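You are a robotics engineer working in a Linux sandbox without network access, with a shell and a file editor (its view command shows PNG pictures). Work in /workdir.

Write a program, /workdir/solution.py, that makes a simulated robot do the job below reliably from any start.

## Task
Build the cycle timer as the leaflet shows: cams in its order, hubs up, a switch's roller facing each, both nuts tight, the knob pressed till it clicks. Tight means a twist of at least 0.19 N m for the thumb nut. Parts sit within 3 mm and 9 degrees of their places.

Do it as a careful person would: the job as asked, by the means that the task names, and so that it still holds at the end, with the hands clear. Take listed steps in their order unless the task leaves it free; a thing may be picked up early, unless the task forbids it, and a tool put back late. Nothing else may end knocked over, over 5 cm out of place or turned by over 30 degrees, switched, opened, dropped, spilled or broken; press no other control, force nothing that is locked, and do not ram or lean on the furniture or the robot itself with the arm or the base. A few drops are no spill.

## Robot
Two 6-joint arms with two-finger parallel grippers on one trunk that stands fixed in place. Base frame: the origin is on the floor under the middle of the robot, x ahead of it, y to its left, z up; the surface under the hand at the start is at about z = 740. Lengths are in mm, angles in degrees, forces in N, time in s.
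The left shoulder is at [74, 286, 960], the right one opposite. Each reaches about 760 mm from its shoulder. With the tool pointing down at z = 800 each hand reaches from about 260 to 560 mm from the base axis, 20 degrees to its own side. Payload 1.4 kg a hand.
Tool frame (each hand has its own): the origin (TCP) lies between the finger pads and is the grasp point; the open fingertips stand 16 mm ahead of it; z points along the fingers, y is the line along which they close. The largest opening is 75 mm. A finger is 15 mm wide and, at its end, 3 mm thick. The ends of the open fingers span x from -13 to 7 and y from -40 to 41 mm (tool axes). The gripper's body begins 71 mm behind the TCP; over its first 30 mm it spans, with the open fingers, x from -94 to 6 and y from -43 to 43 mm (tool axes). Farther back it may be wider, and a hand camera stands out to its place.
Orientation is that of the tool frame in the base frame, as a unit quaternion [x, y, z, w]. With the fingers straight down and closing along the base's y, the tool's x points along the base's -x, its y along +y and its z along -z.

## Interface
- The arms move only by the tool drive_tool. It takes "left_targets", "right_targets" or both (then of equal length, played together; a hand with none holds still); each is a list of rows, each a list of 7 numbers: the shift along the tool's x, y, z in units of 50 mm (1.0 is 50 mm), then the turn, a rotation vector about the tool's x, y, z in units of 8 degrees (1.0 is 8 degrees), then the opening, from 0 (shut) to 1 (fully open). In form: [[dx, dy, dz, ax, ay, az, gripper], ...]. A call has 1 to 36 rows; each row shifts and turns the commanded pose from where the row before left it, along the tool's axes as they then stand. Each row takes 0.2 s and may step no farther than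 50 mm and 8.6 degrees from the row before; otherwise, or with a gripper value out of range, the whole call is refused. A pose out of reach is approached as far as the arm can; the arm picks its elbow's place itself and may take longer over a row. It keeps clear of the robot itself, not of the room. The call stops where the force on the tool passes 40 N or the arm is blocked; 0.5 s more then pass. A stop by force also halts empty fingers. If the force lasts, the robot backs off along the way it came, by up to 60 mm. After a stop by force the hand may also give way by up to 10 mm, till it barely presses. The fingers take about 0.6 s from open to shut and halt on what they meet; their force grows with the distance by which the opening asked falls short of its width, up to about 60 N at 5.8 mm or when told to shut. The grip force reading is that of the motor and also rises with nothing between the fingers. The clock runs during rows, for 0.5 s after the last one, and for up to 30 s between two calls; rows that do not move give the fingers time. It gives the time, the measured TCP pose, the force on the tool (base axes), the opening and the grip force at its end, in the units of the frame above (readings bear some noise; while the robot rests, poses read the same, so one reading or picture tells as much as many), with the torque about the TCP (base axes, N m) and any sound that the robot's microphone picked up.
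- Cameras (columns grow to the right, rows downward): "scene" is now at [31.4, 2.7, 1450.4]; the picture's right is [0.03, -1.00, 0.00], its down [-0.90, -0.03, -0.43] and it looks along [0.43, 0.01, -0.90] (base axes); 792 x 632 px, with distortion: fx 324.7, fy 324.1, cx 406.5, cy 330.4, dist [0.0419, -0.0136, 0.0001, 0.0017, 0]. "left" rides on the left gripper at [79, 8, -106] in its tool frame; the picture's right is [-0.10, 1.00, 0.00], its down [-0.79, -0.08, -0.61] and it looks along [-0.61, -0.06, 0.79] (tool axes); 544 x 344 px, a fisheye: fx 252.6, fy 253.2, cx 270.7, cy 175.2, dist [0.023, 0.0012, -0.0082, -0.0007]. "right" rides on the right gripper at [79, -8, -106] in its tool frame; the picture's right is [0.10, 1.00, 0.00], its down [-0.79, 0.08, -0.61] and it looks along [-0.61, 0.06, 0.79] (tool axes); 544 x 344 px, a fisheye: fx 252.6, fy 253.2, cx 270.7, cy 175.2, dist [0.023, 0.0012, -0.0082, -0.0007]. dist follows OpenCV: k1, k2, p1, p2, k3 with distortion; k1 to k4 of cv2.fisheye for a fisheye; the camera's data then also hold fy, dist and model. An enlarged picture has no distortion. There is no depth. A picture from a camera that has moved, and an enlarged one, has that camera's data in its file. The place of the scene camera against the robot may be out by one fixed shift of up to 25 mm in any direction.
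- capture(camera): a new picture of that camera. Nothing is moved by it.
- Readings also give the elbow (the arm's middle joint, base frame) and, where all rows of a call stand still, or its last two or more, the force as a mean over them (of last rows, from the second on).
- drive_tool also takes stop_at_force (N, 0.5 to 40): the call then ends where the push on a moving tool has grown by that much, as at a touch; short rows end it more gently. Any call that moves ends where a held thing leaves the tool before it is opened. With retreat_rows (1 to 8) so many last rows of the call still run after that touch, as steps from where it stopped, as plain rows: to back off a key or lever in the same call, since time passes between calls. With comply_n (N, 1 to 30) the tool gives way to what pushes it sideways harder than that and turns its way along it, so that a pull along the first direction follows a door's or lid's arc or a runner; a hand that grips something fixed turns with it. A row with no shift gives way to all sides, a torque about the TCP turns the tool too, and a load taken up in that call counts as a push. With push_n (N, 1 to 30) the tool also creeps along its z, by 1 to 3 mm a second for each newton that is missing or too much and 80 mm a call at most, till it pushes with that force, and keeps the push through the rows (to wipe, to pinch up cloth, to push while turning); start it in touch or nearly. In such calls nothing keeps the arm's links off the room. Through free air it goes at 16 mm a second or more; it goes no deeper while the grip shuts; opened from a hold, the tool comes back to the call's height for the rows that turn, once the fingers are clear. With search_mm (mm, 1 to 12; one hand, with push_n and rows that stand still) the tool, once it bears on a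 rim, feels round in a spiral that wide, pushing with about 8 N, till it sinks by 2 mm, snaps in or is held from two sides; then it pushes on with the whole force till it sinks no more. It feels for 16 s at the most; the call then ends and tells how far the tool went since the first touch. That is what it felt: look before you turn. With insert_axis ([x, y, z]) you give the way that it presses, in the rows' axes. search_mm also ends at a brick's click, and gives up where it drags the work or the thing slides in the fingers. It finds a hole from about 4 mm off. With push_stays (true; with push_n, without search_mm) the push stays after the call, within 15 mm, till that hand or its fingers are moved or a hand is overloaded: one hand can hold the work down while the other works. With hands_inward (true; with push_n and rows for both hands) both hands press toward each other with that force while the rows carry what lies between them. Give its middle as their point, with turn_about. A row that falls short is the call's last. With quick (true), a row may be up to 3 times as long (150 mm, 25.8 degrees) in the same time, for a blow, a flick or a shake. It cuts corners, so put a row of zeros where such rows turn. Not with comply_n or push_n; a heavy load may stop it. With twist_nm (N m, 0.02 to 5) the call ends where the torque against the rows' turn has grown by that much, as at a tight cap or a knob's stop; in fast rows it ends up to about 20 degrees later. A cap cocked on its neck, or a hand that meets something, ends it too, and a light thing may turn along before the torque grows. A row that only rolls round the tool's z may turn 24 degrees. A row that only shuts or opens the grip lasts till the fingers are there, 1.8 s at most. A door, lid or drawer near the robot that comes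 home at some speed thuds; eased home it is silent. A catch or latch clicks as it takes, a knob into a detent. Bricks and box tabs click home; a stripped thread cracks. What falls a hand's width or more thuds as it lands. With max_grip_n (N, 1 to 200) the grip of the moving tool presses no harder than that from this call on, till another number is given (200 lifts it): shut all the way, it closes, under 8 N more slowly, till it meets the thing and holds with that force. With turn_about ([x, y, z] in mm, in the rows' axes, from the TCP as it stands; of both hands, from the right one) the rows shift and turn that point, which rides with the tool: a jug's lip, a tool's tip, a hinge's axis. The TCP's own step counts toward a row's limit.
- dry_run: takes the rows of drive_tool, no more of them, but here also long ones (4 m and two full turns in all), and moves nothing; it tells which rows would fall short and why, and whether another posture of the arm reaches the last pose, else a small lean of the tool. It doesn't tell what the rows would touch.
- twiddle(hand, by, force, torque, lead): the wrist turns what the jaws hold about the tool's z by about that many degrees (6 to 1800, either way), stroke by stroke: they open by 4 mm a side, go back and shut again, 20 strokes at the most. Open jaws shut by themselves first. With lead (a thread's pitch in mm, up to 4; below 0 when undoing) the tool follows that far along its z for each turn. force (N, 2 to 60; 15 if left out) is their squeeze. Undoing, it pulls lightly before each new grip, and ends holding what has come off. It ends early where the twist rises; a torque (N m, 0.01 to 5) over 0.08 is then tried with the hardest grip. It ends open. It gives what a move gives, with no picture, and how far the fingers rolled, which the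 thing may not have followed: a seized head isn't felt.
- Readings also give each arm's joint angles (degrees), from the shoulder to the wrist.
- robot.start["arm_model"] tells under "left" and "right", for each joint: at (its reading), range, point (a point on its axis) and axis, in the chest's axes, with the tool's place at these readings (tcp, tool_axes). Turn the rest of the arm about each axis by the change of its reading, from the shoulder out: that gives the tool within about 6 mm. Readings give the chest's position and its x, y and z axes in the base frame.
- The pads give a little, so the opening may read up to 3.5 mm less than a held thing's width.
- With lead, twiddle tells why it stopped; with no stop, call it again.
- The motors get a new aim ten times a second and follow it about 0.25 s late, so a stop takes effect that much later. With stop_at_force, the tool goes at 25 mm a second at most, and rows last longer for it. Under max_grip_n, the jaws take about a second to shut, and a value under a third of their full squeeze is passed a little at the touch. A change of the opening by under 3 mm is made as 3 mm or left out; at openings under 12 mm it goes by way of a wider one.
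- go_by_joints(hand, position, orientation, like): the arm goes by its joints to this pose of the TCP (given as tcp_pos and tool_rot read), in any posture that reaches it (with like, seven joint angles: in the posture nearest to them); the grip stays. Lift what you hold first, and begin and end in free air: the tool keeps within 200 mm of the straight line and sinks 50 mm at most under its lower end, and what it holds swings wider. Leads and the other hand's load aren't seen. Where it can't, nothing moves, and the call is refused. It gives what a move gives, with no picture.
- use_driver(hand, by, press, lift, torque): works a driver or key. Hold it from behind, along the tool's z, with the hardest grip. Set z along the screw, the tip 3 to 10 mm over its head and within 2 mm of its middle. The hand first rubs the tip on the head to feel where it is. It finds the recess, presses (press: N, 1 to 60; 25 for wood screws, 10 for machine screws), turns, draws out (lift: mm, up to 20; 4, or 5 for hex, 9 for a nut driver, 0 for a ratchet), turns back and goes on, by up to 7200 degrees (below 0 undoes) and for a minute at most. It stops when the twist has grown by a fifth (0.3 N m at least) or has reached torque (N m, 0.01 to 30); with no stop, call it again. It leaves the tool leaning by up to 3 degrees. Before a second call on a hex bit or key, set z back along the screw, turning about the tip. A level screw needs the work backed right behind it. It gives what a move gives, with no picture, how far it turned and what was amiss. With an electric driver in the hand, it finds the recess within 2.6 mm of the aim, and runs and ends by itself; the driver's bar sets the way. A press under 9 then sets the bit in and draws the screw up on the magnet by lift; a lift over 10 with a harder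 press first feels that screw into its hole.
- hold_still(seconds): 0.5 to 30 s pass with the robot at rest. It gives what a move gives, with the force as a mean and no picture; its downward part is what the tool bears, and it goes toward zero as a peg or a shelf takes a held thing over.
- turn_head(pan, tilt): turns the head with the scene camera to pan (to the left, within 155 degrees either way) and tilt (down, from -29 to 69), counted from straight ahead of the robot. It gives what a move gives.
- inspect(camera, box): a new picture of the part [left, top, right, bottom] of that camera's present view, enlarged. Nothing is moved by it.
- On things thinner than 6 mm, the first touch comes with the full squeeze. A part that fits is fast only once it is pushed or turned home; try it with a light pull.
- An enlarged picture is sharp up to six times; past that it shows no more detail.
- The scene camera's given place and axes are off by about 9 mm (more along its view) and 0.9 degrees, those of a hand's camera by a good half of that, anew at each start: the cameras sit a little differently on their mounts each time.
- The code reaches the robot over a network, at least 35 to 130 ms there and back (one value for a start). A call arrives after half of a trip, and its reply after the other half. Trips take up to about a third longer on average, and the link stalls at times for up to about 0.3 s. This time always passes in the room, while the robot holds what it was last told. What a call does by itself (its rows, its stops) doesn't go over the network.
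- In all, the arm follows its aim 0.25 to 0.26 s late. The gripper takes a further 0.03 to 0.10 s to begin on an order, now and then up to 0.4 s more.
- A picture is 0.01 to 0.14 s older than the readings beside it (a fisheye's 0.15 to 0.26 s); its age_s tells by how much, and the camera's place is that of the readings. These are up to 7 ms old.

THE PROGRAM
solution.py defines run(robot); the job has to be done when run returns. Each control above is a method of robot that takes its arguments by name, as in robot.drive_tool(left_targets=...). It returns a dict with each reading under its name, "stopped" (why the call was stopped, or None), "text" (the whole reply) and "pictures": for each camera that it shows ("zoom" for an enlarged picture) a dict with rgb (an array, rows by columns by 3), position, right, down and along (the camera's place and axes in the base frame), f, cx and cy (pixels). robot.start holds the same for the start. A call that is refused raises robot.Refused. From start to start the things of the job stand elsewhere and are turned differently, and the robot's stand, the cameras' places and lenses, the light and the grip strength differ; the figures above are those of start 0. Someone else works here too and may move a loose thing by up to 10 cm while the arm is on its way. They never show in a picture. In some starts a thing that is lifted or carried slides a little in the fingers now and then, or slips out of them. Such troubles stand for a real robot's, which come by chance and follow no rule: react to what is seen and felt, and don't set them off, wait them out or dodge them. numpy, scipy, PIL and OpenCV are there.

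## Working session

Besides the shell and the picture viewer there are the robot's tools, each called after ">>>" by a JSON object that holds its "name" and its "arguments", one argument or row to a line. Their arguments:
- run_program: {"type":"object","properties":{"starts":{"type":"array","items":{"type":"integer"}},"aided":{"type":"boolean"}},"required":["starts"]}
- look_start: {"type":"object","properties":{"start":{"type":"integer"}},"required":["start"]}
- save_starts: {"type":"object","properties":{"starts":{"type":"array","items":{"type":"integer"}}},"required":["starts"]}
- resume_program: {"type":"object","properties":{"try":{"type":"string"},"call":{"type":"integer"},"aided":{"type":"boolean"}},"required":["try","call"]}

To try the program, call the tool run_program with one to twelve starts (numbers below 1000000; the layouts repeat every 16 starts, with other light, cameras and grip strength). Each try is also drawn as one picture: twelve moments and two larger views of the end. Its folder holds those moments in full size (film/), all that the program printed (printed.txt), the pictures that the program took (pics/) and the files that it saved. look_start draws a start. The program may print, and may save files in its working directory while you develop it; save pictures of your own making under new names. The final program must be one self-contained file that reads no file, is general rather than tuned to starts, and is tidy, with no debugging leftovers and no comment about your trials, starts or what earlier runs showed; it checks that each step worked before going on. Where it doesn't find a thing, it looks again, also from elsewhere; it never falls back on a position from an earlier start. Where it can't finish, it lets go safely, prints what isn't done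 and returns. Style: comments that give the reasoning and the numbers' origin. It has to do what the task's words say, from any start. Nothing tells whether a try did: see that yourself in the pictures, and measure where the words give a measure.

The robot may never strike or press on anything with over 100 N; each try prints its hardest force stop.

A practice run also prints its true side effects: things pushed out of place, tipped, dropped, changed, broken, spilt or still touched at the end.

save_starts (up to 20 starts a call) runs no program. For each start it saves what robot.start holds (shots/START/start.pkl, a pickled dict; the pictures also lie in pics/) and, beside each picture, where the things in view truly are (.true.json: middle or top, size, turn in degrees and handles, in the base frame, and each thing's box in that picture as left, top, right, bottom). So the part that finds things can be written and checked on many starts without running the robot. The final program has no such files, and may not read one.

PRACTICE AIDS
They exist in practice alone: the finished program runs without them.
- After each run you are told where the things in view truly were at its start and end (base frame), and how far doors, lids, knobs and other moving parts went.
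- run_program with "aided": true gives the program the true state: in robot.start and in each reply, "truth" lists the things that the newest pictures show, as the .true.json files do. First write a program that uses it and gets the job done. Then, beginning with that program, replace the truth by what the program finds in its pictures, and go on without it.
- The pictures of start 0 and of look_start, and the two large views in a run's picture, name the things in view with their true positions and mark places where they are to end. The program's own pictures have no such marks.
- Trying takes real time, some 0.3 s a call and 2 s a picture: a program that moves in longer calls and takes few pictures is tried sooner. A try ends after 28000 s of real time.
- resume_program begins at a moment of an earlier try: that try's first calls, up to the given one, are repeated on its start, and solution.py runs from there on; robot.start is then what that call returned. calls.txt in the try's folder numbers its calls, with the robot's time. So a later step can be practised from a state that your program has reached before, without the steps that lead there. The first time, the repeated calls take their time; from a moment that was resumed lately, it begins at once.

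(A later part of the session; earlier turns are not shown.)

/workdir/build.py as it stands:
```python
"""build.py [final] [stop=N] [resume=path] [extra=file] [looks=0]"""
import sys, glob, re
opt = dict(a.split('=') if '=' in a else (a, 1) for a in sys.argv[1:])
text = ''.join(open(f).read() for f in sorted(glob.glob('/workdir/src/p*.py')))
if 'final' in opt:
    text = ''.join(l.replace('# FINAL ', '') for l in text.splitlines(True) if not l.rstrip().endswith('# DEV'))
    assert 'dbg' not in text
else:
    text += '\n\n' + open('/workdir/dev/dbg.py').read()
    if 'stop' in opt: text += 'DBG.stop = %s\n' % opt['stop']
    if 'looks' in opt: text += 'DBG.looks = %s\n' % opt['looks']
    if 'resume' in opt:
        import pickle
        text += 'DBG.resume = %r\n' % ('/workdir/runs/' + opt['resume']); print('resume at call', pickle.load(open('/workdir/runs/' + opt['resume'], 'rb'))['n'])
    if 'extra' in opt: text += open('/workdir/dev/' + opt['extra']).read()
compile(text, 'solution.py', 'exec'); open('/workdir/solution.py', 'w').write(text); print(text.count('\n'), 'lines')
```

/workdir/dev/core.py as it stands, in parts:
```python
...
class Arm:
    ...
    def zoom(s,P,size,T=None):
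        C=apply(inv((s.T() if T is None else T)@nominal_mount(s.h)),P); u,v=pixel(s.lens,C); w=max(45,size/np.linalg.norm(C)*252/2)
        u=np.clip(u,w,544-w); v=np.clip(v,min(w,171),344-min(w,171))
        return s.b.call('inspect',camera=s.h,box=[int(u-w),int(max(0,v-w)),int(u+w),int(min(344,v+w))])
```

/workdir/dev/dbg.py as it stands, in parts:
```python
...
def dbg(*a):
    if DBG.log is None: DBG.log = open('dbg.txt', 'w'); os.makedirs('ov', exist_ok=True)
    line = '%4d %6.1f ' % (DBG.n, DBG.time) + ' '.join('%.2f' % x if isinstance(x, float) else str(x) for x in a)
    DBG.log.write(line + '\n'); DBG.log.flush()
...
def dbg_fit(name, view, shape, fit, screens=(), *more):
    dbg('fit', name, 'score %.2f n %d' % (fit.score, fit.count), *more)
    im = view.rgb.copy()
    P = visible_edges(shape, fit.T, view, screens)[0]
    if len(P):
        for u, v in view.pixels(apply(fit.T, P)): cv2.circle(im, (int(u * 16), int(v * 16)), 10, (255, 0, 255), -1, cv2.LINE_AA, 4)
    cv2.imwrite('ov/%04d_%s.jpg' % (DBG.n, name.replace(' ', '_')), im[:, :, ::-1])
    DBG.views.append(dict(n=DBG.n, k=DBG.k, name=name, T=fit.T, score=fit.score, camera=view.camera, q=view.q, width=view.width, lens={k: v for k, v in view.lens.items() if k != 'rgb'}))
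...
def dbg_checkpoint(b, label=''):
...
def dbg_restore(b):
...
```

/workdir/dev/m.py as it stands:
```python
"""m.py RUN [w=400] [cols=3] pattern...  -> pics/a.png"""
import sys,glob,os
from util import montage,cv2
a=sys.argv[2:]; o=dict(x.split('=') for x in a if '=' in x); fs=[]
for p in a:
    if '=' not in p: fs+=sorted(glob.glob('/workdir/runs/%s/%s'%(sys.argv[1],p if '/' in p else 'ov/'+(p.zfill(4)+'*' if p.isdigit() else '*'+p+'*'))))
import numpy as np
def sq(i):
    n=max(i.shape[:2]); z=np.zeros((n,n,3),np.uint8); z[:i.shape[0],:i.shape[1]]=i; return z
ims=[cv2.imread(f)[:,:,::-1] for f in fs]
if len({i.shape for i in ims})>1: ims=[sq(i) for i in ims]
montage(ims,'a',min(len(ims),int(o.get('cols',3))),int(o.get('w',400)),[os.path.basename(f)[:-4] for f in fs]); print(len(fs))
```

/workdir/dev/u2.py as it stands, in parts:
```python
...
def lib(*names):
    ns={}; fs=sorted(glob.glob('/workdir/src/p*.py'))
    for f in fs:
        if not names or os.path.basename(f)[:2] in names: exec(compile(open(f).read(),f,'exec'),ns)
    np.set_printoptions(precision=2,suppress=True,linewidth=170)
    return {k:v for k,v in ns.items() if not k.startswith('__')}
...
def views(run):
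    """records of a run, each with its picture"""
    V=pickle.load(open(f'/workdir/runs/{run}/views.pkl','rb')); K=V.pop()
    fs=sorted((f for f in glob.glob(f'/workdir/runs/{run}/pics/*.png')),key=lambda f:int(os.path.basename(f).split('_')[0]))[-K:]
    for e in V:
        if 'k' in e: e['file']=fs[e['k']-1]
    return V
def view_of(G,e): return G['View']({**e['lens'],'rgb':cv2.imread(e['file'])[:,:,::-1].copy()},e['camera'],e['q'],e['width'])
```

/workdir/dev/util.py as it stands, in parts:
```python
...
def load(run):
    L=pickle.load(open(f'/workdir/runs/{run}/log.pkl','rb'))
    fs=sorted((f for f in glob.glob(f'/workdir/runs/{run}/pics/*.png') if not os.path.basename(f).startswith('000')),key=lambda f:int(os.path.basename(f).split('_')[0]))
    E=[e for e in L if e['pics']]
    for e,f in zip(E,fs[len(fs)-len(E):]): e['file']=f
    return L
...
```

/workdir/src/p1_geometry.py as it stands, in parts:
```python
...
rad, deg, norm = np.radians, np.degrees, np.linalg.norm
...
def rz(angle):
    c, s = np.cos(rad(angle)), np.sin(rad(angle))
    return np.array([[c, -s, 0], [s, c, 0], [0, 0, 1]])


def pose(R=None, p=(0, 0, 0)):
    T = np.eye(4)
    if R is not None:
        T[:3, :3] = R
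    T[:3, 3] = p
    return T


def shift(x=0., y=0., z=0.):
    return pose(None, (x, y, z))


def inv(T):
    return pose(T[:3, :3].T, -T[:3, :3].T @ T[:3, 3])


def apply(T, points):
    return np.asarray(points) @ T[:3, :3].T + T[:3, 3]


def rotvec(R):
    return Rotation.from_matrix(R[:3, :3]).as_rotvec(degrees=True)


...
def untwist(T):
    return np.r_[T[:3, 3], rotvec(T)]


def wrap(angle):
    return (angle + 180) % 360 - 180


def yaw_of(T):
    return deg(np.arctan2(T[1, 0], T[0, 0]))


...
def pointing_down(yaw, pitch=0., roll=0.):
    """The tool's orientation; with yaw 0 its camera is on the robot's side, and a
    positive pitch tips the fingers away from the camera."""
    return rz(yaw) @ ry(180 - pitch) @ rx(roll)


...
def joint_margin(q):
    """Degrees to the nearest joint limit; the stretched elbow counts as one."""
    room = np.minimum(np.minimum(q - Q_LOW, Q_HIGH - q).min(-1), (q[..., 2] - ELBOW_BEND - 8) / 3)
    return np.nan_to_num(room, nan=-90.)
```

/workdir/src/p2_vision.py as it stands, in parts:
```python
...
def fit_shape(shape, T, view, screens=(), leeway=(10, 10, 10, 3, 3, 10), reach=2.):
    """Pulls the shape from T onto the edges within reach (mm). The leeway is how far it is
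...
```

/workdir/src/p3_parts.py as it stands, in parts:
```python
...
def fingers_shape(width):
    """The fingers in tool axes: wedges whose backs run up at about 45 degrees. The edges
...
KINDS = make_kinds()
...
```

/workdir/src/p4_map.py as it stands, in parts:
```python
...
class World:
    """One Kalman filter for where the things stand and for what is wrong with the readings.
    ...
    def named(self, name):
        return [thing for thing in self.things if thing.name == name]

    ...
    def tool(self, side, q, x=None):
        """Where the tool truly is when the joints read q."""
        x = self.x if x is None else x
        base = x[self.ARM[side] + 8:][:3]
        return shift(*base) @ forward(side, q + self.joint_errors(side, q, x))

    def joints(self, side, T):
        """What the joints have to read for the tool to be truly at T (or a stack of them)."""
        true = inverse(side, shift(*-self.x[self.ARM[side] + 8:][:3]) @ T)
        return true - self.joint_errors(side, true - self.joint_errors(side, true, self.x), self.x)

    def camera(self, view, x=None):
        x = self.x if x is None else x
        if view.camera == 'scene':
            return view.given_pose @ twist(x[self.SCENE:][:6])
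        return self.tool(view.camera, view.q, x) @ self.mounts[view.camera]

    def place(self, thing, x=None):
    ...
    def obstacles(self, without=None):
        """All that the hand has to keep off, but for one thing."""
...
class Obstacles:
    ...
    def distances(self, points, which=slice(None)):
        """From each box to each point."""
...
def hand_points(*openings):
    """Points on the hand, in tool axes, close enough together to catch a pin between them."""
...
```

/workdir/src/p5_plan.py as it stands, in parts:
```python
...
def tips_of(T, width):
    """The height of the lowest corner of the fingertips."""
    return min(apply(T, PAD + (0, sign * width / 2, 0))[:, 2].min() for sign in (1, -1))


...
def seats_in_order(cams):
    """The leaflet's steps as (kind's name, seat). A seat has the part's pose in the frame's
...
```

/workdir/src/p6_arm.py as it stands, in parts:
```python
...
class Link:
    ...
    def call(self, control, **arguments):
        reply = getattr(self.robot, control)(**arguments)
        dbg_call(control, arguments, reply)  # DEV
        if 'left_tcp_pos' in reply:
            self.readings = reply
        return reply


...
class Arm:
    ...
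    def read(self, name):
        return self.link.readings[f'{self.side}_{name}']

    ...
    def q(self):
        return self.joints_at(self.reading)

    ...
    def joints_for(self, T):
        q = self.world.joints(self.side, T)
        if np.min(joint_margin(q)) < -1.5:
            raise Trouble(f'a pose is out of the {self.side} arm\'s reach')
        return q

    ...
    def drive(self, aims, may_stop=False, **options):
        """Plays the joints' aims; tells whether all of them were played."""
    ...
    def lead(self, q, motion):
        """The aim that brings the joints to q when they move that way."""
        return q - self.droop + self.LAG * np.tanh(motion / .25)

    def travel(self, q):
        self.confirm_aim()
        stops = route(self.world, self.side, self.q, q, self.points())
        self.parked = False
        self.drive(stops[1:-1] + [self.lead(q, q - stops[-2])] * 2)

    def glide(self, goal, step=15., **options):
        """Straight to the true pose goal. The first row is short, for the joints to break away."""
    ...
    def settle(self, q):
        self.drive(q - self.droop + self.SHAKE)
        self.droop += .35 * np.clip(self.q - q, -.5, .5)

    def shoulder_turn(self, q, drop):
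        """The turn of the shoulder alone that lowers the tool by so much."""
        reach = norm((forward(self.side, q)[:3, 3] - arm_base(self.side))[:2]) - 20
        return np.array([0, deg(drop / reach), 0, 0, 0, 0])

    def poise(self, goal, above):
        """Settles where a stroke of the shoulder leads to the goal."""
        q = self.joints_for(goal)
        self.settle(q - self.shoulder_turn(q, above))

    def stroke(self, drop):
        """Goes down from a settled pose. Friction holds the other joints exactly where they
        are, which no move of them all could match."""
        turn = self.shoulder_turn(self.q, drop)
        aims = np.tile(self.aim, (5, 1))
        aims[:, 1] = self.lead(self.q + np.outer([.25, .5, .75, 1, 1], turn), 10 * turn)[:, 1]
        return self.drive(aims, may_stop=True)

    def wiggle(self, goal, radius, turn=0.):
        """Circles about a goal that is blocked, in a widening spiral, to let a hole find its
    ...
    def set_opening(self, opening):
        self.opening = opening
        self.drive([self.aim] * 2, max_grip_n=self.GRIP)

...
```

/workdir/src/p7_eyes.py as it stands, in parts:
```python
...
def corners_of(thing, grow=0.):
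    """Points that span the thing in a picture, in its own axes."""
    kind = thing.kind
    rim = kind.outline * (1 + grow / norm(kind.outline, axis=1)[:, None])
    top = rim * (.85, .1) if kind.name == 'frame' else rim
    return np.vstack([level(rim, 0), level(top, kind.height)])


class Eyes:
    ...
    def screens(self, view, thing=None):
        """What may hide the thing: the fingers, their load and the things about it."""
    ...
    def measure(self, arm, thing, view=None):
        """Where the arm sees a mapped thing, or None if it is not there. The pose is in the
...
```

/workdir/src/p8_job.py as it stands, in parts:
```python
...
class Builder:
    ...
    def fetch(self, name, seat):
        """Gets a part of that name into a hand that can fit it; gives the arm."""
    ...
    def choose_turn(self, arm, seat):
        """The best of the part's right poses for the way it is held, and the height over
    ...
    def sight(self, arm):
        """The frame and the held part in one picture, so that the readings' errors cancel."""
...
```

View /workdir/runs/016_start1/film.png

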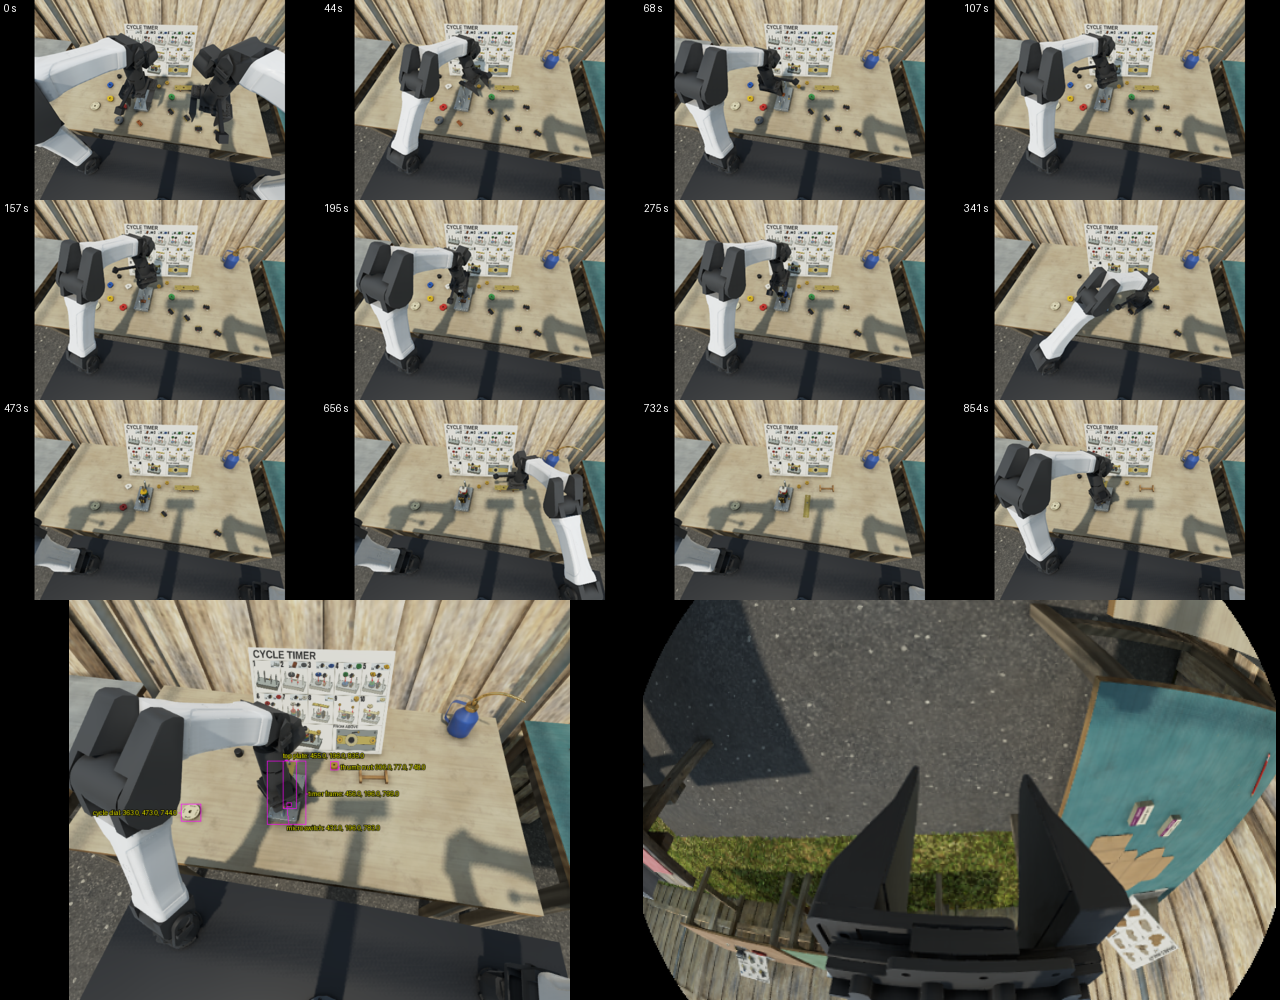

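```bash
cd /workdir/dev; cat u2.py; cat > t30.py <<'E'
import sys,pickle,numpy as np
from u2 import *
L=lib()
def world_of(ck):
    st=pickle.load(open('/workdir/runs/'+ck,'rb')); w=L.World(); things=[w.leaflet]+w.things
    vars(w).update(st['w'])
    for t,d in zip(things,st['things']): vars(t).update(d)
    return w
if __name__=='__main__':
  for run,ck,n,name,op in (('016_start1','015_start1/ck13.pkl',467,'thumb nut',42),('015_start12','015_start12/ck11.pkl',417,'white cam',58)):
    w=world_of(ck); vs=pickle.load(open('/workdir/runs/%s/views.pkl'%run,'rb'))[:-1]
    v=[v for v in vs if v['n']==n][0]; T=w.tool('left',v['q']); print(v['q'],T[:3,3],L.rotvec(T))
    th=min(w.named(name),key=lambda t:np.linalg.norm((w.place(t)-T)[:2,3])); ob=w.obstacles(without=th)
    for drop in (20,30):
        P=L.hand_points(op); d=ob.distances(L.apply(L.shift(z=-drop)@T,P)); 
        for b in np.argsort(d.min(1))[:4]: print(drop,'box',b,L.inv(ob.backs[b])[:3,3].round(),ob.halves[b],'dist %.1f'%d[b].min(),'pt',P[d[b].argmin()])
E
python3 t30.py
```

```text
from util import load,pic,montage,pickle,np,cv2,glob,os
import time,sys
def lib(*names):
    ns={}; fs=sorted(glob.glob('/workdir/src/p*.py'))
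    for f in fs:
        if not names or os.path.basename(f)[:2] in names: exec(compile(open(f).read(),f,'exec'),ns)
    np.set_printoptions(precision=2,suppress=True,linewidth=170)
    return {k:v for k,v in ns.items() if not k.startswith('__')}
def overlay(G,view,shape,T,screens=(),im=None,col=(255,0,255),scale=1):
    im=cv2.resize(view.rgb,None,fx=scale,fy=scale,interpolation=cv2.INTER_CUBIC) if im is None else im
    P=G['visible_edges'](shape,T,view,screens)[0]; uv=(view.pixels(G['apply'](T,P))+.5)*scale-.5
    for u,v in uv: cv2.circle(im,(int(u*16),int(v*16)),10,col,-1,cv2.LINE_AA,4)
    return im
SURVEYS=[('007' if s<24 else '008')+'_start%d'%s for s in range(16,32)]
NAME={'timer frame':'frame','cycle dial':'dial','switch spacer':'spacer','micro switch':'switch'}
def views(run):
    """records of a run, each with its picture"""
    V=pickle.load(open(f'/workdir/runs/{run}/views.pkl','rb')); K=V.pop()
    fs=sorted((f for f in glob.glob(f'/workdir/runs/{run}/pics/*.png')),key=lambda f:int(os.path.basename(f).split('_')[0]))[-K:]
    for e in V:
        if 'k' in e: e['file']=fs[e['k']-1]
    return V
def view_of(G,e): return G['View']({**e['lens'],'rgb':cv2.imread(e['file'])[:,:,::-1].copy()},e['camera'],e['q'],e['width'])Traceback (most recent call last):
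  File "/workdir/dev/t30.py", line 11, in <module>
    w=world_of(ck); vs=pickle.load(open('/workdir/runs/%s/views.pkl'%run,'rb'))[:-1]
  File "/workdir/dev/t30.py", line 5, in world_of
    st=pickle.load(open('/workdir/runs/'+ck,'rb')); w=L.World(); things=[w.leaflet]+w.things
                                                      ^^^^^^^
AttributeError: 'dict' object has no attribute 'World'
```

```bash
cd /workdir/dev; cat > u3.py <<'E'
import sys,pickle,numpy as np,types
from u2 import *
G=lib(); L=types.SimpleNamespace(**G)
def world_of(ck):
    st=pickle.load(open('/workdir/runs/'+ck,'rb')); w=L.World(); things=[w.leaflet]+w.things
    vars(w).update(st['w'])
    for t,d in zip(things,st['things']): vars(t).update(d)
    return w
E
sed -i '1,7d' t30.py; sed -i '1i from u3 import *' t30.py; head -3 t30.py; python3 t30.py
```

```text
from u3 import *
    return w
if __name__=='__main__':  File "/workdir/dev/t30.py", line 2
    return w
IndentationError: unexpected indent
```

```bash
cd /workdir/dev; sed -i '2d' t30.py; python3 t30.py
```

```text
[-27.07  66.17  46.87  63.79  10.22 105.73] [572.53 118.31 793.21] [-162.95  -67.64  -14.28]
20 box 30 [610.  78. 746.] [0.  0.  8.5] dist 18.7 pt [-6.43 24.17 15.08]
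20 box 2 [458. 197. 752.] [82. 42. 15.] dist 24.0 pt [  7.   -26.44   1.98]
20 box 29 [458. 197. 833.] [78.  17.   1.5] dist 33.7 pt [  7.   -45.96 -59.84]
20 box 11 [526. 199. 799.] [ 0.    0.   32.25] dist 46.0 pt [  7.   -45.96 -59.84]
30 box 30 [610.  78. 746.] [0.  0.  8.5] dist 17.2 pt [-4.46 25.42  7.6 ]
30 box 2 [458. 197. 752.] [82. 42. 15.] dist 22.2 pt [  7.   -27.84  -6.04]
30 box 29 [458. 197. 833.] [78.  17.   1.5] dist 34.4 pt [  7.  -46.  -63.9]
30 box 11 [526. 199. 799.] [ 0.    0.   32.25] dist 46.0 pt [  7.   -45.96 -59.84]
[ 11.7   56.71  64.87  57.83  -0.39 -47.13] [507.66 366.87 784.67] [  95.03 -152.58    0.13]
20 box 31 [413. 376. 747.] [ 0.   0.  10.2] dist 48.5 pt [ 7.   35.14 -2.03]
20 box 30 [528. 260. 746.] [0.  0.  8.5] dist 74.1 pt [  7.   -33.74   5.98]
20 box 12 [490. 170. 806.] [ 0.   0.  39.1] dist 86.2 pt [108. -28. -96.]
20 box 11 [490. 170. 799.] [ 0.    0.   32.25] dist 87.3 pt [108. -28. -96.]
30 box 31 [413. 376. 747.] [ 0.   0.  10.2] dist 46.3 pt [  7.    39.44 -17.62]
30 box 30 [528. 260. 746.] [0.  0.  8.5] dist 73.5 pt [  7.   -35.14  -2.03]
30 box 11 [490. 170. 799.] [ 0.    0.   32.25] dist 84.5 pt [108. -28. -96.]
30 box 12 [490. 170. 806.] [ 0.   0.  39.1] dist 84.9 pt [108. -28. -96.]
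```

```bash
cd /workdir; python3 - <<'E'
import re
p='src/p6_arm.py'; s=open(p).read()
s=s.replace("""        self.drive(q - self.droop + self.SHAKE)
""","""        self.drive(q - self.droop + self.SHAKE)
        dbg('settle', self.q - q, 'droop', self.droop, 'at', q.round())  # DEV
""")
s=s.replace("""        return self.drive(aims, may_stop=True)

    def wiggle""","""        before = self.q  # DEV
        self.drive(aims, may_stop=True)
        dbg('stroke', turn[1], self.q - before, 'aim', self.aim[1] - self.q[1], self.read('force'))  # DEV

    def orbit(self, axis, grip, start, end, **options):
        \"\"\"Turns the hand about the z of axis; grip is its pose in those axes at yaw 0.\"\"\"
        yaws = np.linspace(start, end, int(abs(end - start) / 7.5) + 2)
        path = self.joints_for(np.array([axis @ pose(rz(yaw)) @ grip for yaw in yaws]))
        aims = self.lead(path, np.gradient(path, axis=0))
        return self.drive([*aims, aims[-1]], **options)

    def wiggle""")
open(p,'w').write(s)
E
cat > dev/x2.py <<'E'
def tell(label, reply):
    for t in reply.get('truth') or []:
        if 'nut' in str(t) or 'frame' in str(t): dbg('   truth', [v for k, v in t.items() if k not in ('box', 'size')])
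def build(self):
    dbg_restore(self); w = self.world
    name, seat = self.steps[0]
    other = min(w.named(name), key=lambda t: abs(w.place(t)[0, 3] - 571)); other.name = 'x'
    arm = self.fetch(name, seat); thing = arm.load
    target, short = self.choose_turn(arm, seat)
    frame = w.place(w.frame)
    at = lambda height: frame @ shift(z=height) @ target @ inv(arm.held)
    part = lambda q: inv(frame @ target) @ w.tool(arm.side, q) @ arm.held
    entry = seat.entry - seat.pose[2, 3]
    arm.travel(arm.joints_for(at(entry + 22))); frame = self.sight(arm)
    arm.glide(at(entry + 9))
    for look in range(6):
        arm.poise(at(entry - 1.5), 8.); frame = self.sight(arm)
        ahead = part(arm.q + arm.shoulder_turn(arm.q, part(arm.q)[2, 3] - entry + 1.5))
        miss = norm((apply(ahead, seat.holes) - seat.holes)[:, :2], axis=1).max()
        dbg('miss %.2f' % miss, untwist(ahead), 'height %.1f' % (part(arm.q)[2, 3] - entry), arm.q, untwist(arm.held))
        if miss < .8 + .15 * look: break
    arm.stroke(part(arm.q)[2, 3] - entry + 11)
    frame = self.sight(arm)
    dbg('CONTACT', untwist(part(arm.q)), 'depth %.1f' % (entry - part(arm.q)[2, 3]), arm.read('force'))
    tell('look', self.link.call('capture', camera=arm.side))
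    height = part(arm.q)[2, 3]
    arm.load, thing.seat = None, seat.pose @ shift(z=height)
    arm.set_opening(39.)
    tell('look', self.link.call('capture', camera=arm.side))
    R = pointing_down(0, 12); grip = pose(R, (0, 0, 8) - R @ (.6, 0, 13))
    yaws = np.arange(0, 360, 5.); axis = frame @ seat.pose
    qs = w.joints(arm.side, np.array([axis @ shift(z=height) @ pose(rz(y)) @ grip for y in yaws])); ok = joint_margin(qs) > 4
    mid = yaws[np.argmin(np.where(ok, abs(qs[:, 5]), 999))]; k = int(mid / 5)
    hi = mid + 5 * next(i for i in range(72) if not ok[(k + i + 1) % 72]); lo = mid - 5 * next(i for i in range(72) if not ok[(k - i - 1) % 72])
    dbg('range', lo, hi, qs[int(lo / 5) % 72], qs[k], qs[int(hi / 5) % 72])
    arm.glide(shift(z=25) @ arm.tool)
    arm.travel(arm.joints_for(axis @ shift(z=height + 25) @ pose(rz(hi)) @ grip))
    arm.glide(axis @ shift(z=height) @ pose(rz(hi)) @ grip, step=8)
    dbg_checkpoint(self, 'on')
    def nut():
        view = arm.look(apply(w.place(w.frame), corners_of(w.frame, 5)))
        seen = self.eyes.measure(arm, w.frame, view)
        expected = inv(w.camera(view)) @ seen @ thing.seat; screens = self.eyes.screens(view, thing)
        fit = fit_shape(thing.kind.shape, expected, view, screens, (.4, .4, 3, 1.5, 1.5, 1), 2.)
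        d = untwist(inv(expected) @ fit.T); dbg_fit('nut', view, thing.kind.shape, fit, screens, d, 'height %.2f' % (height + d[2]))
        tell('look', self.link.call('capture', camera=arm.side))
        return seen, height + d[2]
    for k in range(16):
        frame, height = nut(); axis = frame @ seat.pose; thing.seat = seat.pose @ shift(z=height)
        off = lambda y: untwist(inv(axis @ shift(z=height) @ pose(rz(y)) @ grip) @ arm.tool)
        dbg('start', off(hi))
        arm.set_opening(0.); dbg('gripped', off(hi), arm.read('width'), arm.read('grasp_force'), arm.read('ft_torque'))
        done = arm.orbit(axis @ shift(z=height - 1), grip, hi, lo, may_stop=True, twist_nm=.25)
        yaw = lo + wrap(yaw_of(inv(axis) @ arm.tool @ inv(grip)) - mid) + mid - lo
        dbg('turned', done, yaw, off(yaw), arm.read('force'), arm.read('ft_torque'), 'J6 lag', arm.aim[5] - arm.q[5])
        arm.set_opening(39.)
        if not done: break
        arm.orbit(axis @ shift(z=height - .5), grip, yaw, hi)
    nut()
    arm.glide(shift(z=40) @ arm.tool)
Builder.build = build
E
python3 build.py resume=015_start1/ck13.pkl extra=x2.py
```

```text
resume at call 465
2129 lines
```

>>> {"name": "resume_program", "arguments": {
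  "try": "015_start1",
  "call": 465,
  "aided": true
}}

```text
start 1: the program ran to its end; ended at 1019 s after 91 calls; force stops 0; side effects: none; picture: runs/017_start1/film.png
truly, at the start (base frame, mm): timer frame middle [456.0, 196.0, 799.0], turned -179.0 degrees; ratchet wheel middle [299.0, 306.0, 744.0], turned -43.0 degrees; switch spacer middle [302.0, 186.0, 744.0], turned -39.0 degrees; blue cam middle [530.0, 443.0, 745.0], turned -15.0 degrees; micro switch middle [465.0, -183.0, 745.0], turned -3.0 degrees; green cam middle [507.0, 31.0, 745.0], turned -60.0 degrees; micro switch middle [315.0, -242.0, 745.0], turned -28.0 degrees; yellow cam middle [429.0, 405.0, 745.0], turned -96.0 degrees; micro switch middle [322.0, -143.0, 745.0], turned 10.0 degrees; red cam middle [384.0, 308.0, 745.0], turned 65.0 degrees; micro switch middle [381.0, -77.0, 745.0], turned 134.0 degrees; white cam middle [539.0, 322.0, 745.0], turned 51.0 degrees; micro switch middle [401.0, 25.0, 745.0], turned -44.0 degrees; top plate middle [588.0, -55.0, 753.0], turned -82.0 degrees; cycle dial middle [363.0, 473.0, 744.0], turned -91.0 degrees; thumb nut middle [606.0, 77.0, 748.0], turned -70.0 degrees
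truly, at the end (base frame, mm): timer frame middle [455.0, 197.0, 799.0], turned -179.0 degrees; ratchet wheel middle [475.0, 197.0, 774.0], turned -179.0 degrees; switch spacer middle [429.0, 196.0, 774.0], turned 2.0 degrees; blue cam middle [475.0, 198.0, 783.0], turned -179.0 degrees; micro switch middle [431.0, 197.0, 816.0], turned -179.0 degrees; green cam middle [476.0, 198.0, 794.0], turned -179.0 degrees; micro switch middle [431.0, 196.0, 827.0], turned -179.0 degrees; yellow cam middle [476.0, 198.0, 805.0], turned -179.0 degrees; micro switch middle [432.0, 197.0, 794.0], turned -179.0 degrees; red cam middle [475.0, 198.0, 816.0], turned -179.0 degrees; micro switch middle [431.0, 197.0, 783.0], turned -178.0 degrees; white cam middle [475.0, 199.0, 827.0], turned -179.0 degrees; micro switch middle [431.0, 197.0, 805.0], turned -178.0 degrees; top plate middle [455.0, 197.0, 835.0], turned -179.0 degrees; cycle dial middle [363.0, 473.0, 744.0], turned -91.0 degrees; thumb nut middle [387.0, 195.0, 845.0], turned -168.0 degrees
steps left 4 sim 1019 real 1548 cpu 12
```

```bash
cd /workdir; grep -v -E "learn|route|fit measure|fit load|truth \['timer" runs/017_start1/dbg.txt | cut -c1-170 | awk 'NR<=32 || /turned|STOPPED|TEXT|fit nut|truth/' | head -90; python3 dev/m.py 017_start1 _nut.jpg cols=6 w=240
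```

```text
 465    0.0 plan thumb nut left cost 15.8 345 (30, 0) [609.88  77.87] None
 469  783.5 settle [-0.02 -0.47  0.33 -0.25 -0.24  0.05] droop [ 0.02  0.56  0.17 -0.11  0.02 -0.02] at [-23.  66.  53.  31.   5. -10.]
 470  785.1 stroke 0.61 [ 0.09  0.24 -0.11 -0.01 -0.05 -0.06] aim 0.87 [1.3, -1.0, 0.8]
 470  785.1 pick off [-6.   -0.46 -5.01  0.35 -0.83 -0.13]
 471  787.0 grip 23.90 24.53 25.70
 473  788.4 turn cost 0.40 short 1.00
 477  797.1 settle [ 0.04  0.07 -0.12 -0.06  0.17  0.06] droop [ 0.02  0.4   0.29 -0.2  -0.06 -0.01] at [ -9.  21. 103.  59. -30.  92.]
 478  797.1 miss 1.95 [-1.37  1.39  9.12  0.1  -0.03  0.17] height 6.2 [ -8.96  20.95 102.51  59.42 -29.73  92.14] [  10.52   -0.07   28.61  -19.28 -147.86    6.42]
 479  800.1 settle [ 0.03 -0.2   0.16 -0.1   0.08  0.  ] droop [ 0.03  0.42  0.25 -0.22 -0.    0.01] at [ -9.  21. 103.  59. -30.  92.]
 480  800.1 miss 0.49 [-0.47 -0.13  9.11  0.01  0.28  0.08] height 7.0 [ -9.2   20.56 102.83  59.33 -29.65  92.02] [  10.39   -0.1    28.89  -19.31 -147.68    6.33]
 481  802.0 stroke 3.20 [ 0.05  2.3   0.03 -0.18 -0.33 -0.11] aim 1.45 [-1.0, 1.0, 2.0]
 482  802.0 CONTACT [ 1.43 -0.64  5.29 -0.59  0.28  0.21] depth 5.4 [-1.0, 1.0, 2.0]
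 483  802.0    truth ['thumb nut', [388.0, 194.0, 851.0], -155.0, 0, [843.0, 860.0]]
 483  802.0    truth ['thumb nut', [568.0, 124.0, 748.0], 87.0, 0, [740.0, 757.0]]
 485  803.6    truth ['thumb nut', [388.0, 194.0, 851.0], -155.0, 0, [843.0, 860.0]]
 485  803.6    truth ['thumb nut', [568.0, 124.0, 748.0], 87.0, 0, [740.0, 757.0]]
 485  803.6 range 45.00 270.00 [-19.    22.07 104.6   59.46  -9.69 111.97] [-18.14  19.65 108.32  41.2    0.13   2.22] [ -17.04   21.89  104.83   58.28   12.59 -111.94]
 488  813.1 ==== STEP 13 thumb nut on real 76 cpu 3
 489  813.1 fit nut score 0.84 n 226 [-0.04  0.01  0.56  0.09 -0.11  0.  ] height 5.85
 490  813.1    truth ['thumb nut', [388.0, 194.0, 851.0], -155.0, 0, [843.0, 860.0]]
 490  813.1 start [-1.11  1.38  1.85 -0.39  0.11 -0.03]
 491  815.1 gripped [-1.7   0.07  3.23  0.07 -0.22 -0.24] 23.90 28.00 [0.02, 0.02, -0.01]
 492  823.1 turned True 45.23 [-0.29 -1.36  2.86  0.36 -0.41 -0.07] [-0.9, 0.6, -3.4] [-0.12, -0.02, 0.08] J6 lag 0.53
 495  831.4 fit nut score 0.85 n 227 [-0.09  0.02 -0.38  0.21 -0.21  0.  ] height 5.47
 496  831.4    truth ['thumb nut', [388.0, 194.0, 851.0], -22.0, 0, [842.0, 859.0]]
 496  831.4 start [ 1.9   0.45 -1.4   0.51  0.35  0.46]
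 497  834.2 gripped [ 2.09  0.05 -1.54  0.51  0.35  0.46] 23.90 27.10 [-0.02, -0.01, -0.07]
 498  841.4 turned True 45.29 [ 2.9  -0.53 -0.94  0.08  0.3  -0.02] [-0.6, 0.5, 0.3] [-0.09, -0.08, 0.07] J6 lag 0.36
 501  849.6 fit nut score 0.85 n 226 [-0.09  0.02 -0.64  0.27 -0.14 -0.  ] height 4.83
 502  849.6    truth ['thumb nut', [388.0, 194.0, 850.0], 119.0, 0, [842.0, 859.0]]
 502  849.6 start [ 0.25 -0.53 -2.31  0.41  0.37 -0.33]
 503  851.7 gripped [ 0.1   0.06 -2.47 -0.01  0.28 -0.37] 23.90 26.90 [0.04, 0.05, -0.04]
 504  860.1 turned True 45.54 [ 1.35 -0.77 -1.79 -0.09  0.09  0.02] [-2.0, 0.9, -0.4] [-0.08, -0.11, 0.05] J6 lag 0.66
 507  868.3 fit nut score 0.86 n 226 [-0.08  0.03 -0.65  0.2  -0.07  0.  ] height 4.18
 508  868.3    truth ['thumb nut', [388.0, 194.0, 850.0], -104.0, 0, [841.0, 858.0]]
 510  880.6 turned True 45.10 [ 1.83 -0.71 -1.65 -0.02  0.15  0.  ] [-1.0, 1.2, -0.3] [-0.04, 0.0, 0.07] J6 lag 0.18
 513  888.8 fit nut score 0.87 n 226 [-0.06  0.01 -0.65  0.19 -0.1  -0.  ] height 3.53
 514  888.8    truth ['thumb nut', [388.0, 194.0, 849.0], 32.0, 0, [840.0, 857.0]]
 516  899.3 turned True 45.23 [ 1.74 -0.68 -2.31 -0.07  0.07  0.02] [-2.7, 2.4, 0.1] [-0.14, -0.14, 0.02] J6 lag 0.26
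 519  907.5 fit nut score 0.86 n 226 [-0.09  0.01 -0.52  0.17 -0.06  0.  ] height 3.00
 520  907.5    truth ['thumb nut', [388.0, 194.0, 848.0], 170.0, 0, [840.0, 857.0]]
 522  919.0 turned True 45.38 [ 1.57 -0.11 -1.88 -0.19  0.08  0.04] [-1.3, 0.8, -0.1] [-0.07, 0.0, 0.05] J6 lag 0.46
 525  927.2 fit nut score 0.85 n 225 [-0.07  0.02 -0.7   0.24 -0.07  0.  ] height 2.31
 526  927.2    truth ['thumb nut', [388.0, 195.0, 848.0], -56.0, 0, [839.0, 856.0]]
 528  938.1 turned True 45.18 [ 0.28 -0.34 -2.22 -0.2   0.    0.04] [-2.1, 0.0, 0.6] [-0.02, -0.03, 0.06] J6 lag 0.39
 531  946.4 fit nut score 0.86 n 225 [-0.06  0.   -0.58  0.19 -0.18 -0.  ] height 1.73
 532  946.4    truth ['thumb nut', [388.0, 195.0, 847.0], 80.0, 0, [839.0, 856.0]]
 534  958.1 turned True 45.38 [ 0.98 -0.54 -2.36 -0.19 -0.06  0.04] [-1.6, 0.8, -0.3] [0.08, 0.14, 0.04] J6 lag 0.43
 537  966.1 fit nut score 0.86 n 210 [-0.06  0.02 -0.69  0.18  0.01  0.  ] height 1.03
 538  966.1    truth ['thumb nut', [388.0, 195.0, 846.0], -146.0, 0, [838.0, 855.0]]
 540  976.6 turned True 45.26 [ 0.76 -0.66 -2.47 -0.35 -0.23  0.07] [-2.7, -0.1, 1.0] [0.06, 0.13, 0.06] J6 lag 0.20
 543  984.9 fit nut score 0.87 n 210 [-0.08  0.03 -0.57  0.15 -0.05  0.  ] height 0.46
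 544  984.9    truth ['thumb nut', [388.0, 195.0, 846.0], -10.0, 0, [837.0, 854.0]]
 546  997.8 turned True 46.62 [-0.71 -0.51 -3.   -0.15 -0.73  0.03] [-2.4, 1.0, -0.5] [-0.04, 0.05, 0.23] J6 lag 1.58
 549 1006.1 fit nut score 0.87 n 210 [-0.08  0.02 -0.37  0.27 -0.14 -0.  ] height 0.09
 550 1006.1    truth ['thumb nut', [388.0, 195.0, 845.0], -167.0, 0, [837.0, 854.0]]
 552 1015.3 STOPPED drive_tool stopped in row 21 (left hand): the held thing left the tool; the commanded pose is now the measured one | time: 1015.3 left_tcp_pos: [398.0
 552 1015.3 turned False 126.19 [-17.97   2.72  -2.56   0.24  -4.28  -0.04] [-2.1, -1.2, -0.7] [-0.05, -0.05, 0.04] J6 lag 0.00
 554 1016.7 fit nut score 0.88 n 211 [-0.01 -0.01  0.05 -0.34 -0.13 -0.01] height 0.13
 555 1016.7    truth ['thumb nut', [387.0, 195.0, 845.0], -168.0, 0, [837.0, 854.0]]
 555 1016.7    truth ['thumb nut', [568.0, 124.0, 748.0], 87.0, 0, [740.0, 757.0]]
18
```

```bash
cd /workdir
cd dev; cat > t31.py <<'E'
from u3 import *
import collections
R=collections.defaultdict(list)
for s in (1,3,6,12):
    V=views('015_start%d'%s); seats=L.seats_in_order(['blue cam','green cam','yellow cam','red cam','white cam']); w=world_of('015_start%d/ck13.pkl'%s)
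    S=[e for e in V if e['name'].startswith('seat')]
    for e,(name,seat) in zip(S,seats):
        F=[f for f in V if f['n']==e['n'] and f['name']=='measure frame'][-1]['T']; view=view_of(G,e); kind=L.KINDS[name]
        scr=[(L.fingers_shape(round(e['width'])),L.inv(w.mounts[e['camera']]),1.5)]+[(L.KINDS[n].shape,F@st.pose,1.) for n,st in seats[:S.index(e)] if n!=name or True]+[(L.KINDS['frame'].shape,F,1.)]
        fit=L.fit_shape(kind.shape,e['T'],view,scr,(5,5,5,1.5,1.5,4),1.)
        d=(L.inv(F@seat.pose)@fit.T)[:3,3]; cam=L.inv(F@seat.pose)[:3,3]; ray=-cam/np.linalg.norm(cam); h=ray[:2]/np.linalg.norm(ray[:2])
        R[name if 'cam' not in name else 'cam'].append([d[:2]@h,d[2],d@ray/np.linalg.norm(cam)*100,*d[:2],np.sign(cam[0]),fit.score])
for k,v in R.items():
    v=np.array(v); print(k,len(v),'away,z,range%,x,y:',v.mean(0)[:5],'sd',v.std(0)[:5])
print(np.array(R['switch'])); print(np.array(R['spacer']))
E
python3 t31.py
```

```text
spacer 4 away,z,range%,x,y: [ 0.27 -0.87  0.43  0.2   0.07] sd [0.24 0.29 0.14 0.33 0.31]
ratchet wheel 4 away,z,range%,x,y: [-0.33  0.77 -0.35 -0.29 -0.03] sd [0.25 0.06 0.04 0.33 0.23]
switch 20 away,z,range%,x,y: [ 0.32 -0.92  0.51  0.2   0.02] sd [0.31 0.56 0.31 0.42 0.36]
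cam 20 away,z,range%,x,y: [-0.28  1.27 -0.61 -0.14  0.01] sd [0.27 0.51 0.27 0.35 0.24]
top plate 4 away,z,range%,x,y: [-0.03 -0.27  0.12 -0.01 -0.18] sd [0.24 0.39 0.21 0.24 0.2 ]
[[ 0.42 -1.12  0.6  -0.46 -0.27  1.    0.78]
 [ 0.71 -0.76  0.5  -0.74 -0.1   1.    0.8 ]
 [ 0.43 -0.46  0.33 -0.48 -0.25  1.    0.77]
 [-0.09 -0.35  0.16  0.02 -0.36  1.    0.71]
 [-0.31  0.69 -0.47  0.41  0.55  1.    0.68]
 [ 0.21 -1.99  0.9   0.15 -0.41 -1.    0.8 ]
 [ 0.33 -1.79  0.88  0.33  0.17 -1.    0.7 ]
 [ 0.36 -1.72  0.9   0.39  0.35 -1.    0.68]
 [ 0.88 -1.33  0.88  0.86 -0.35 -1.    0.71]
 [ 0.72 -1.17  0.8   0.78  0.44 -1.    0.64]
 [ 0.04 -0.66  0.3  -0.01 -0.49 -1.    0.79]
 [ 0.1  -0.65  0.33  0.12  0.28 -1.    0.85]
 [ 0.84 -0.88  0.6   0.81 -0.38 -1.    0.81]
 [-0.03 -1.2   0.61  0.01  0.39 -1.    0.79]
 [ 0.64 -0.9   0.65  0.67  0.45 -1.    0.76]
 [ 0.23 -1.06  0.51  0.22 -0.44 -1.    0.85]
 [ 0.04 -0.86  0.38  0.05  0.04 -1.    0.86]
 [ 0.33 -0.74  0.42  0.35  0.53 -1.    0.86]
 [ 0.18 -0.58  0.32  0.18  0.03 -1.    0.84]
 [ 0.41 -0.87  0.56  0.42  0.28 -1.    0.78]]
[[-0.15 -0.76  0.31  0.29  0.1   1.    0.92]
 [ 0.4  -1.01  0.5   0.37 -0.43 -1.    0.92]
 [ 0.36 -0.47  0.28 -0.36  0.19  1.    0.95]
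 [ 0.48 -1.25  0.62  0.5   0.42 -1.    0.92]]
```

```bash
cd /workdir/dev; cat > t32.py <<'E'
from u3 import *
import collections,re
for s in (1,3,6,12):
    V=views('015_start%d'%s); w=world_of('015_start%d/ck13.pkl'%s)
    ns=[int(l.split()[0]) for l in open('/workdir/runs/015_start%d/dbg.txt'%s) if ' miss ' in l]
    R=collections.defaultdict(list); last=None
    for e in V:
        if e['name'].startswith('load') and e['n'] in ns:
            held=w.mounts[e['camera']]@e['T']; t=L.tips_of(L.inv(held),e['width'])
            if last is None or last[0]!=e['name'] or e['n']-last[1]>12: R[e['name'][5:]].append([])
            R[e['name'][5:]][-1].append(t); last=e['name'],e['n']
    print(s,'  '.join('%s %s'%(k,' '.join('%.1f(%.1f)'%(np.mean(x),np.std(x)) for x in v)) for k,v in R.items()))
E
python3 t32.py
```

```text
1 spacer 2.0(0.2)  ratchet wheel 1.0(0.1) 1.0(0.0)  switch 2.1(0.1) 4.9(0.4) 1.6(0.1) 2.8(0.1) 2.4(0.0)  blue cam 1.4(0.0)  green cam 0.8(0.1)  yellow cam 0.4(0.0)  red cam 0.7(0.0)  white cam 0.2(0.0)  top plate 1.7(0.1)
3 spacer 3.7(0.2)  ratchet wheel 0.3(0.0)  switch 2.7(0.0) 2.8(0.2) 2.3(0.0) 2.3(0.1) 2.2(0.0)  blue cam 0.9(0.1)  green cam 1.1(0.0)  yellow cam 0.1(0.0)  red cam 0.3(0.1)  white cam 0.5(0.0)  top plate 1.5(0.0)
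6 spacer 2.5(0.0)  ratchet wheel 1.0(0.0)  switch 3.7(0.1) 2.5(0.1) 2.9(0.0) 3.6(0.1) 2.0(0.0)  blue cam 0.9(0.0)  green cam 0.5(0.0)  yellow cam 0.7(0.0)  red cam 0.9(0.0)  white cam 0.4(0.0)  top plate 1.0(0.0)
12 spacer 2.6(0.2)  ratchet wheel 1.1(0.1)  switch 3.9(0.1) 3.0(0.1) 3.0(0.2) 1.8(0.1) 1.7(0.2)  blue cam 1.8(0.0)  green cam 1.0(0.1)  yellow cam 1.7(0.0)  red cam 1.5(0.0)  white cam 3.3(0.2)  top plate 2.0(0.0)
```

```bash
cd /workdir; ls runs/015_start1/ov | head -3; python3 - <<'E'
import cv2,glob
f=sorted(glob.glob('/workdir/runs/015_start1/pics/*zoom.png'))[:2]; print(f)
import numpy as np
fs=sorted(glob.glob('/workdir/runs/015_start1/pics/*zoom.png'),key=lambda f:int(f.split('/')[-1].split('_')[0]))
im=cv2.imread(fs[0]); print(im.shape); cv2.imwrite('/workdir/pics/a.png',cv2.resize(im[300:600,100:700],None,fx=2,fy=2,interpolation=cv2.INTER_CUBIC))
E
```

```text
0004_leaflet.jpg
0012_spot_blue_cam.jpg
0012_spot_dial.jpg
['/workdir/runs/015_start1/pics/005_zoom.png', '/workdir/runs/015_start1/pics/007_zoom.png']
(632, 792, 3)
```

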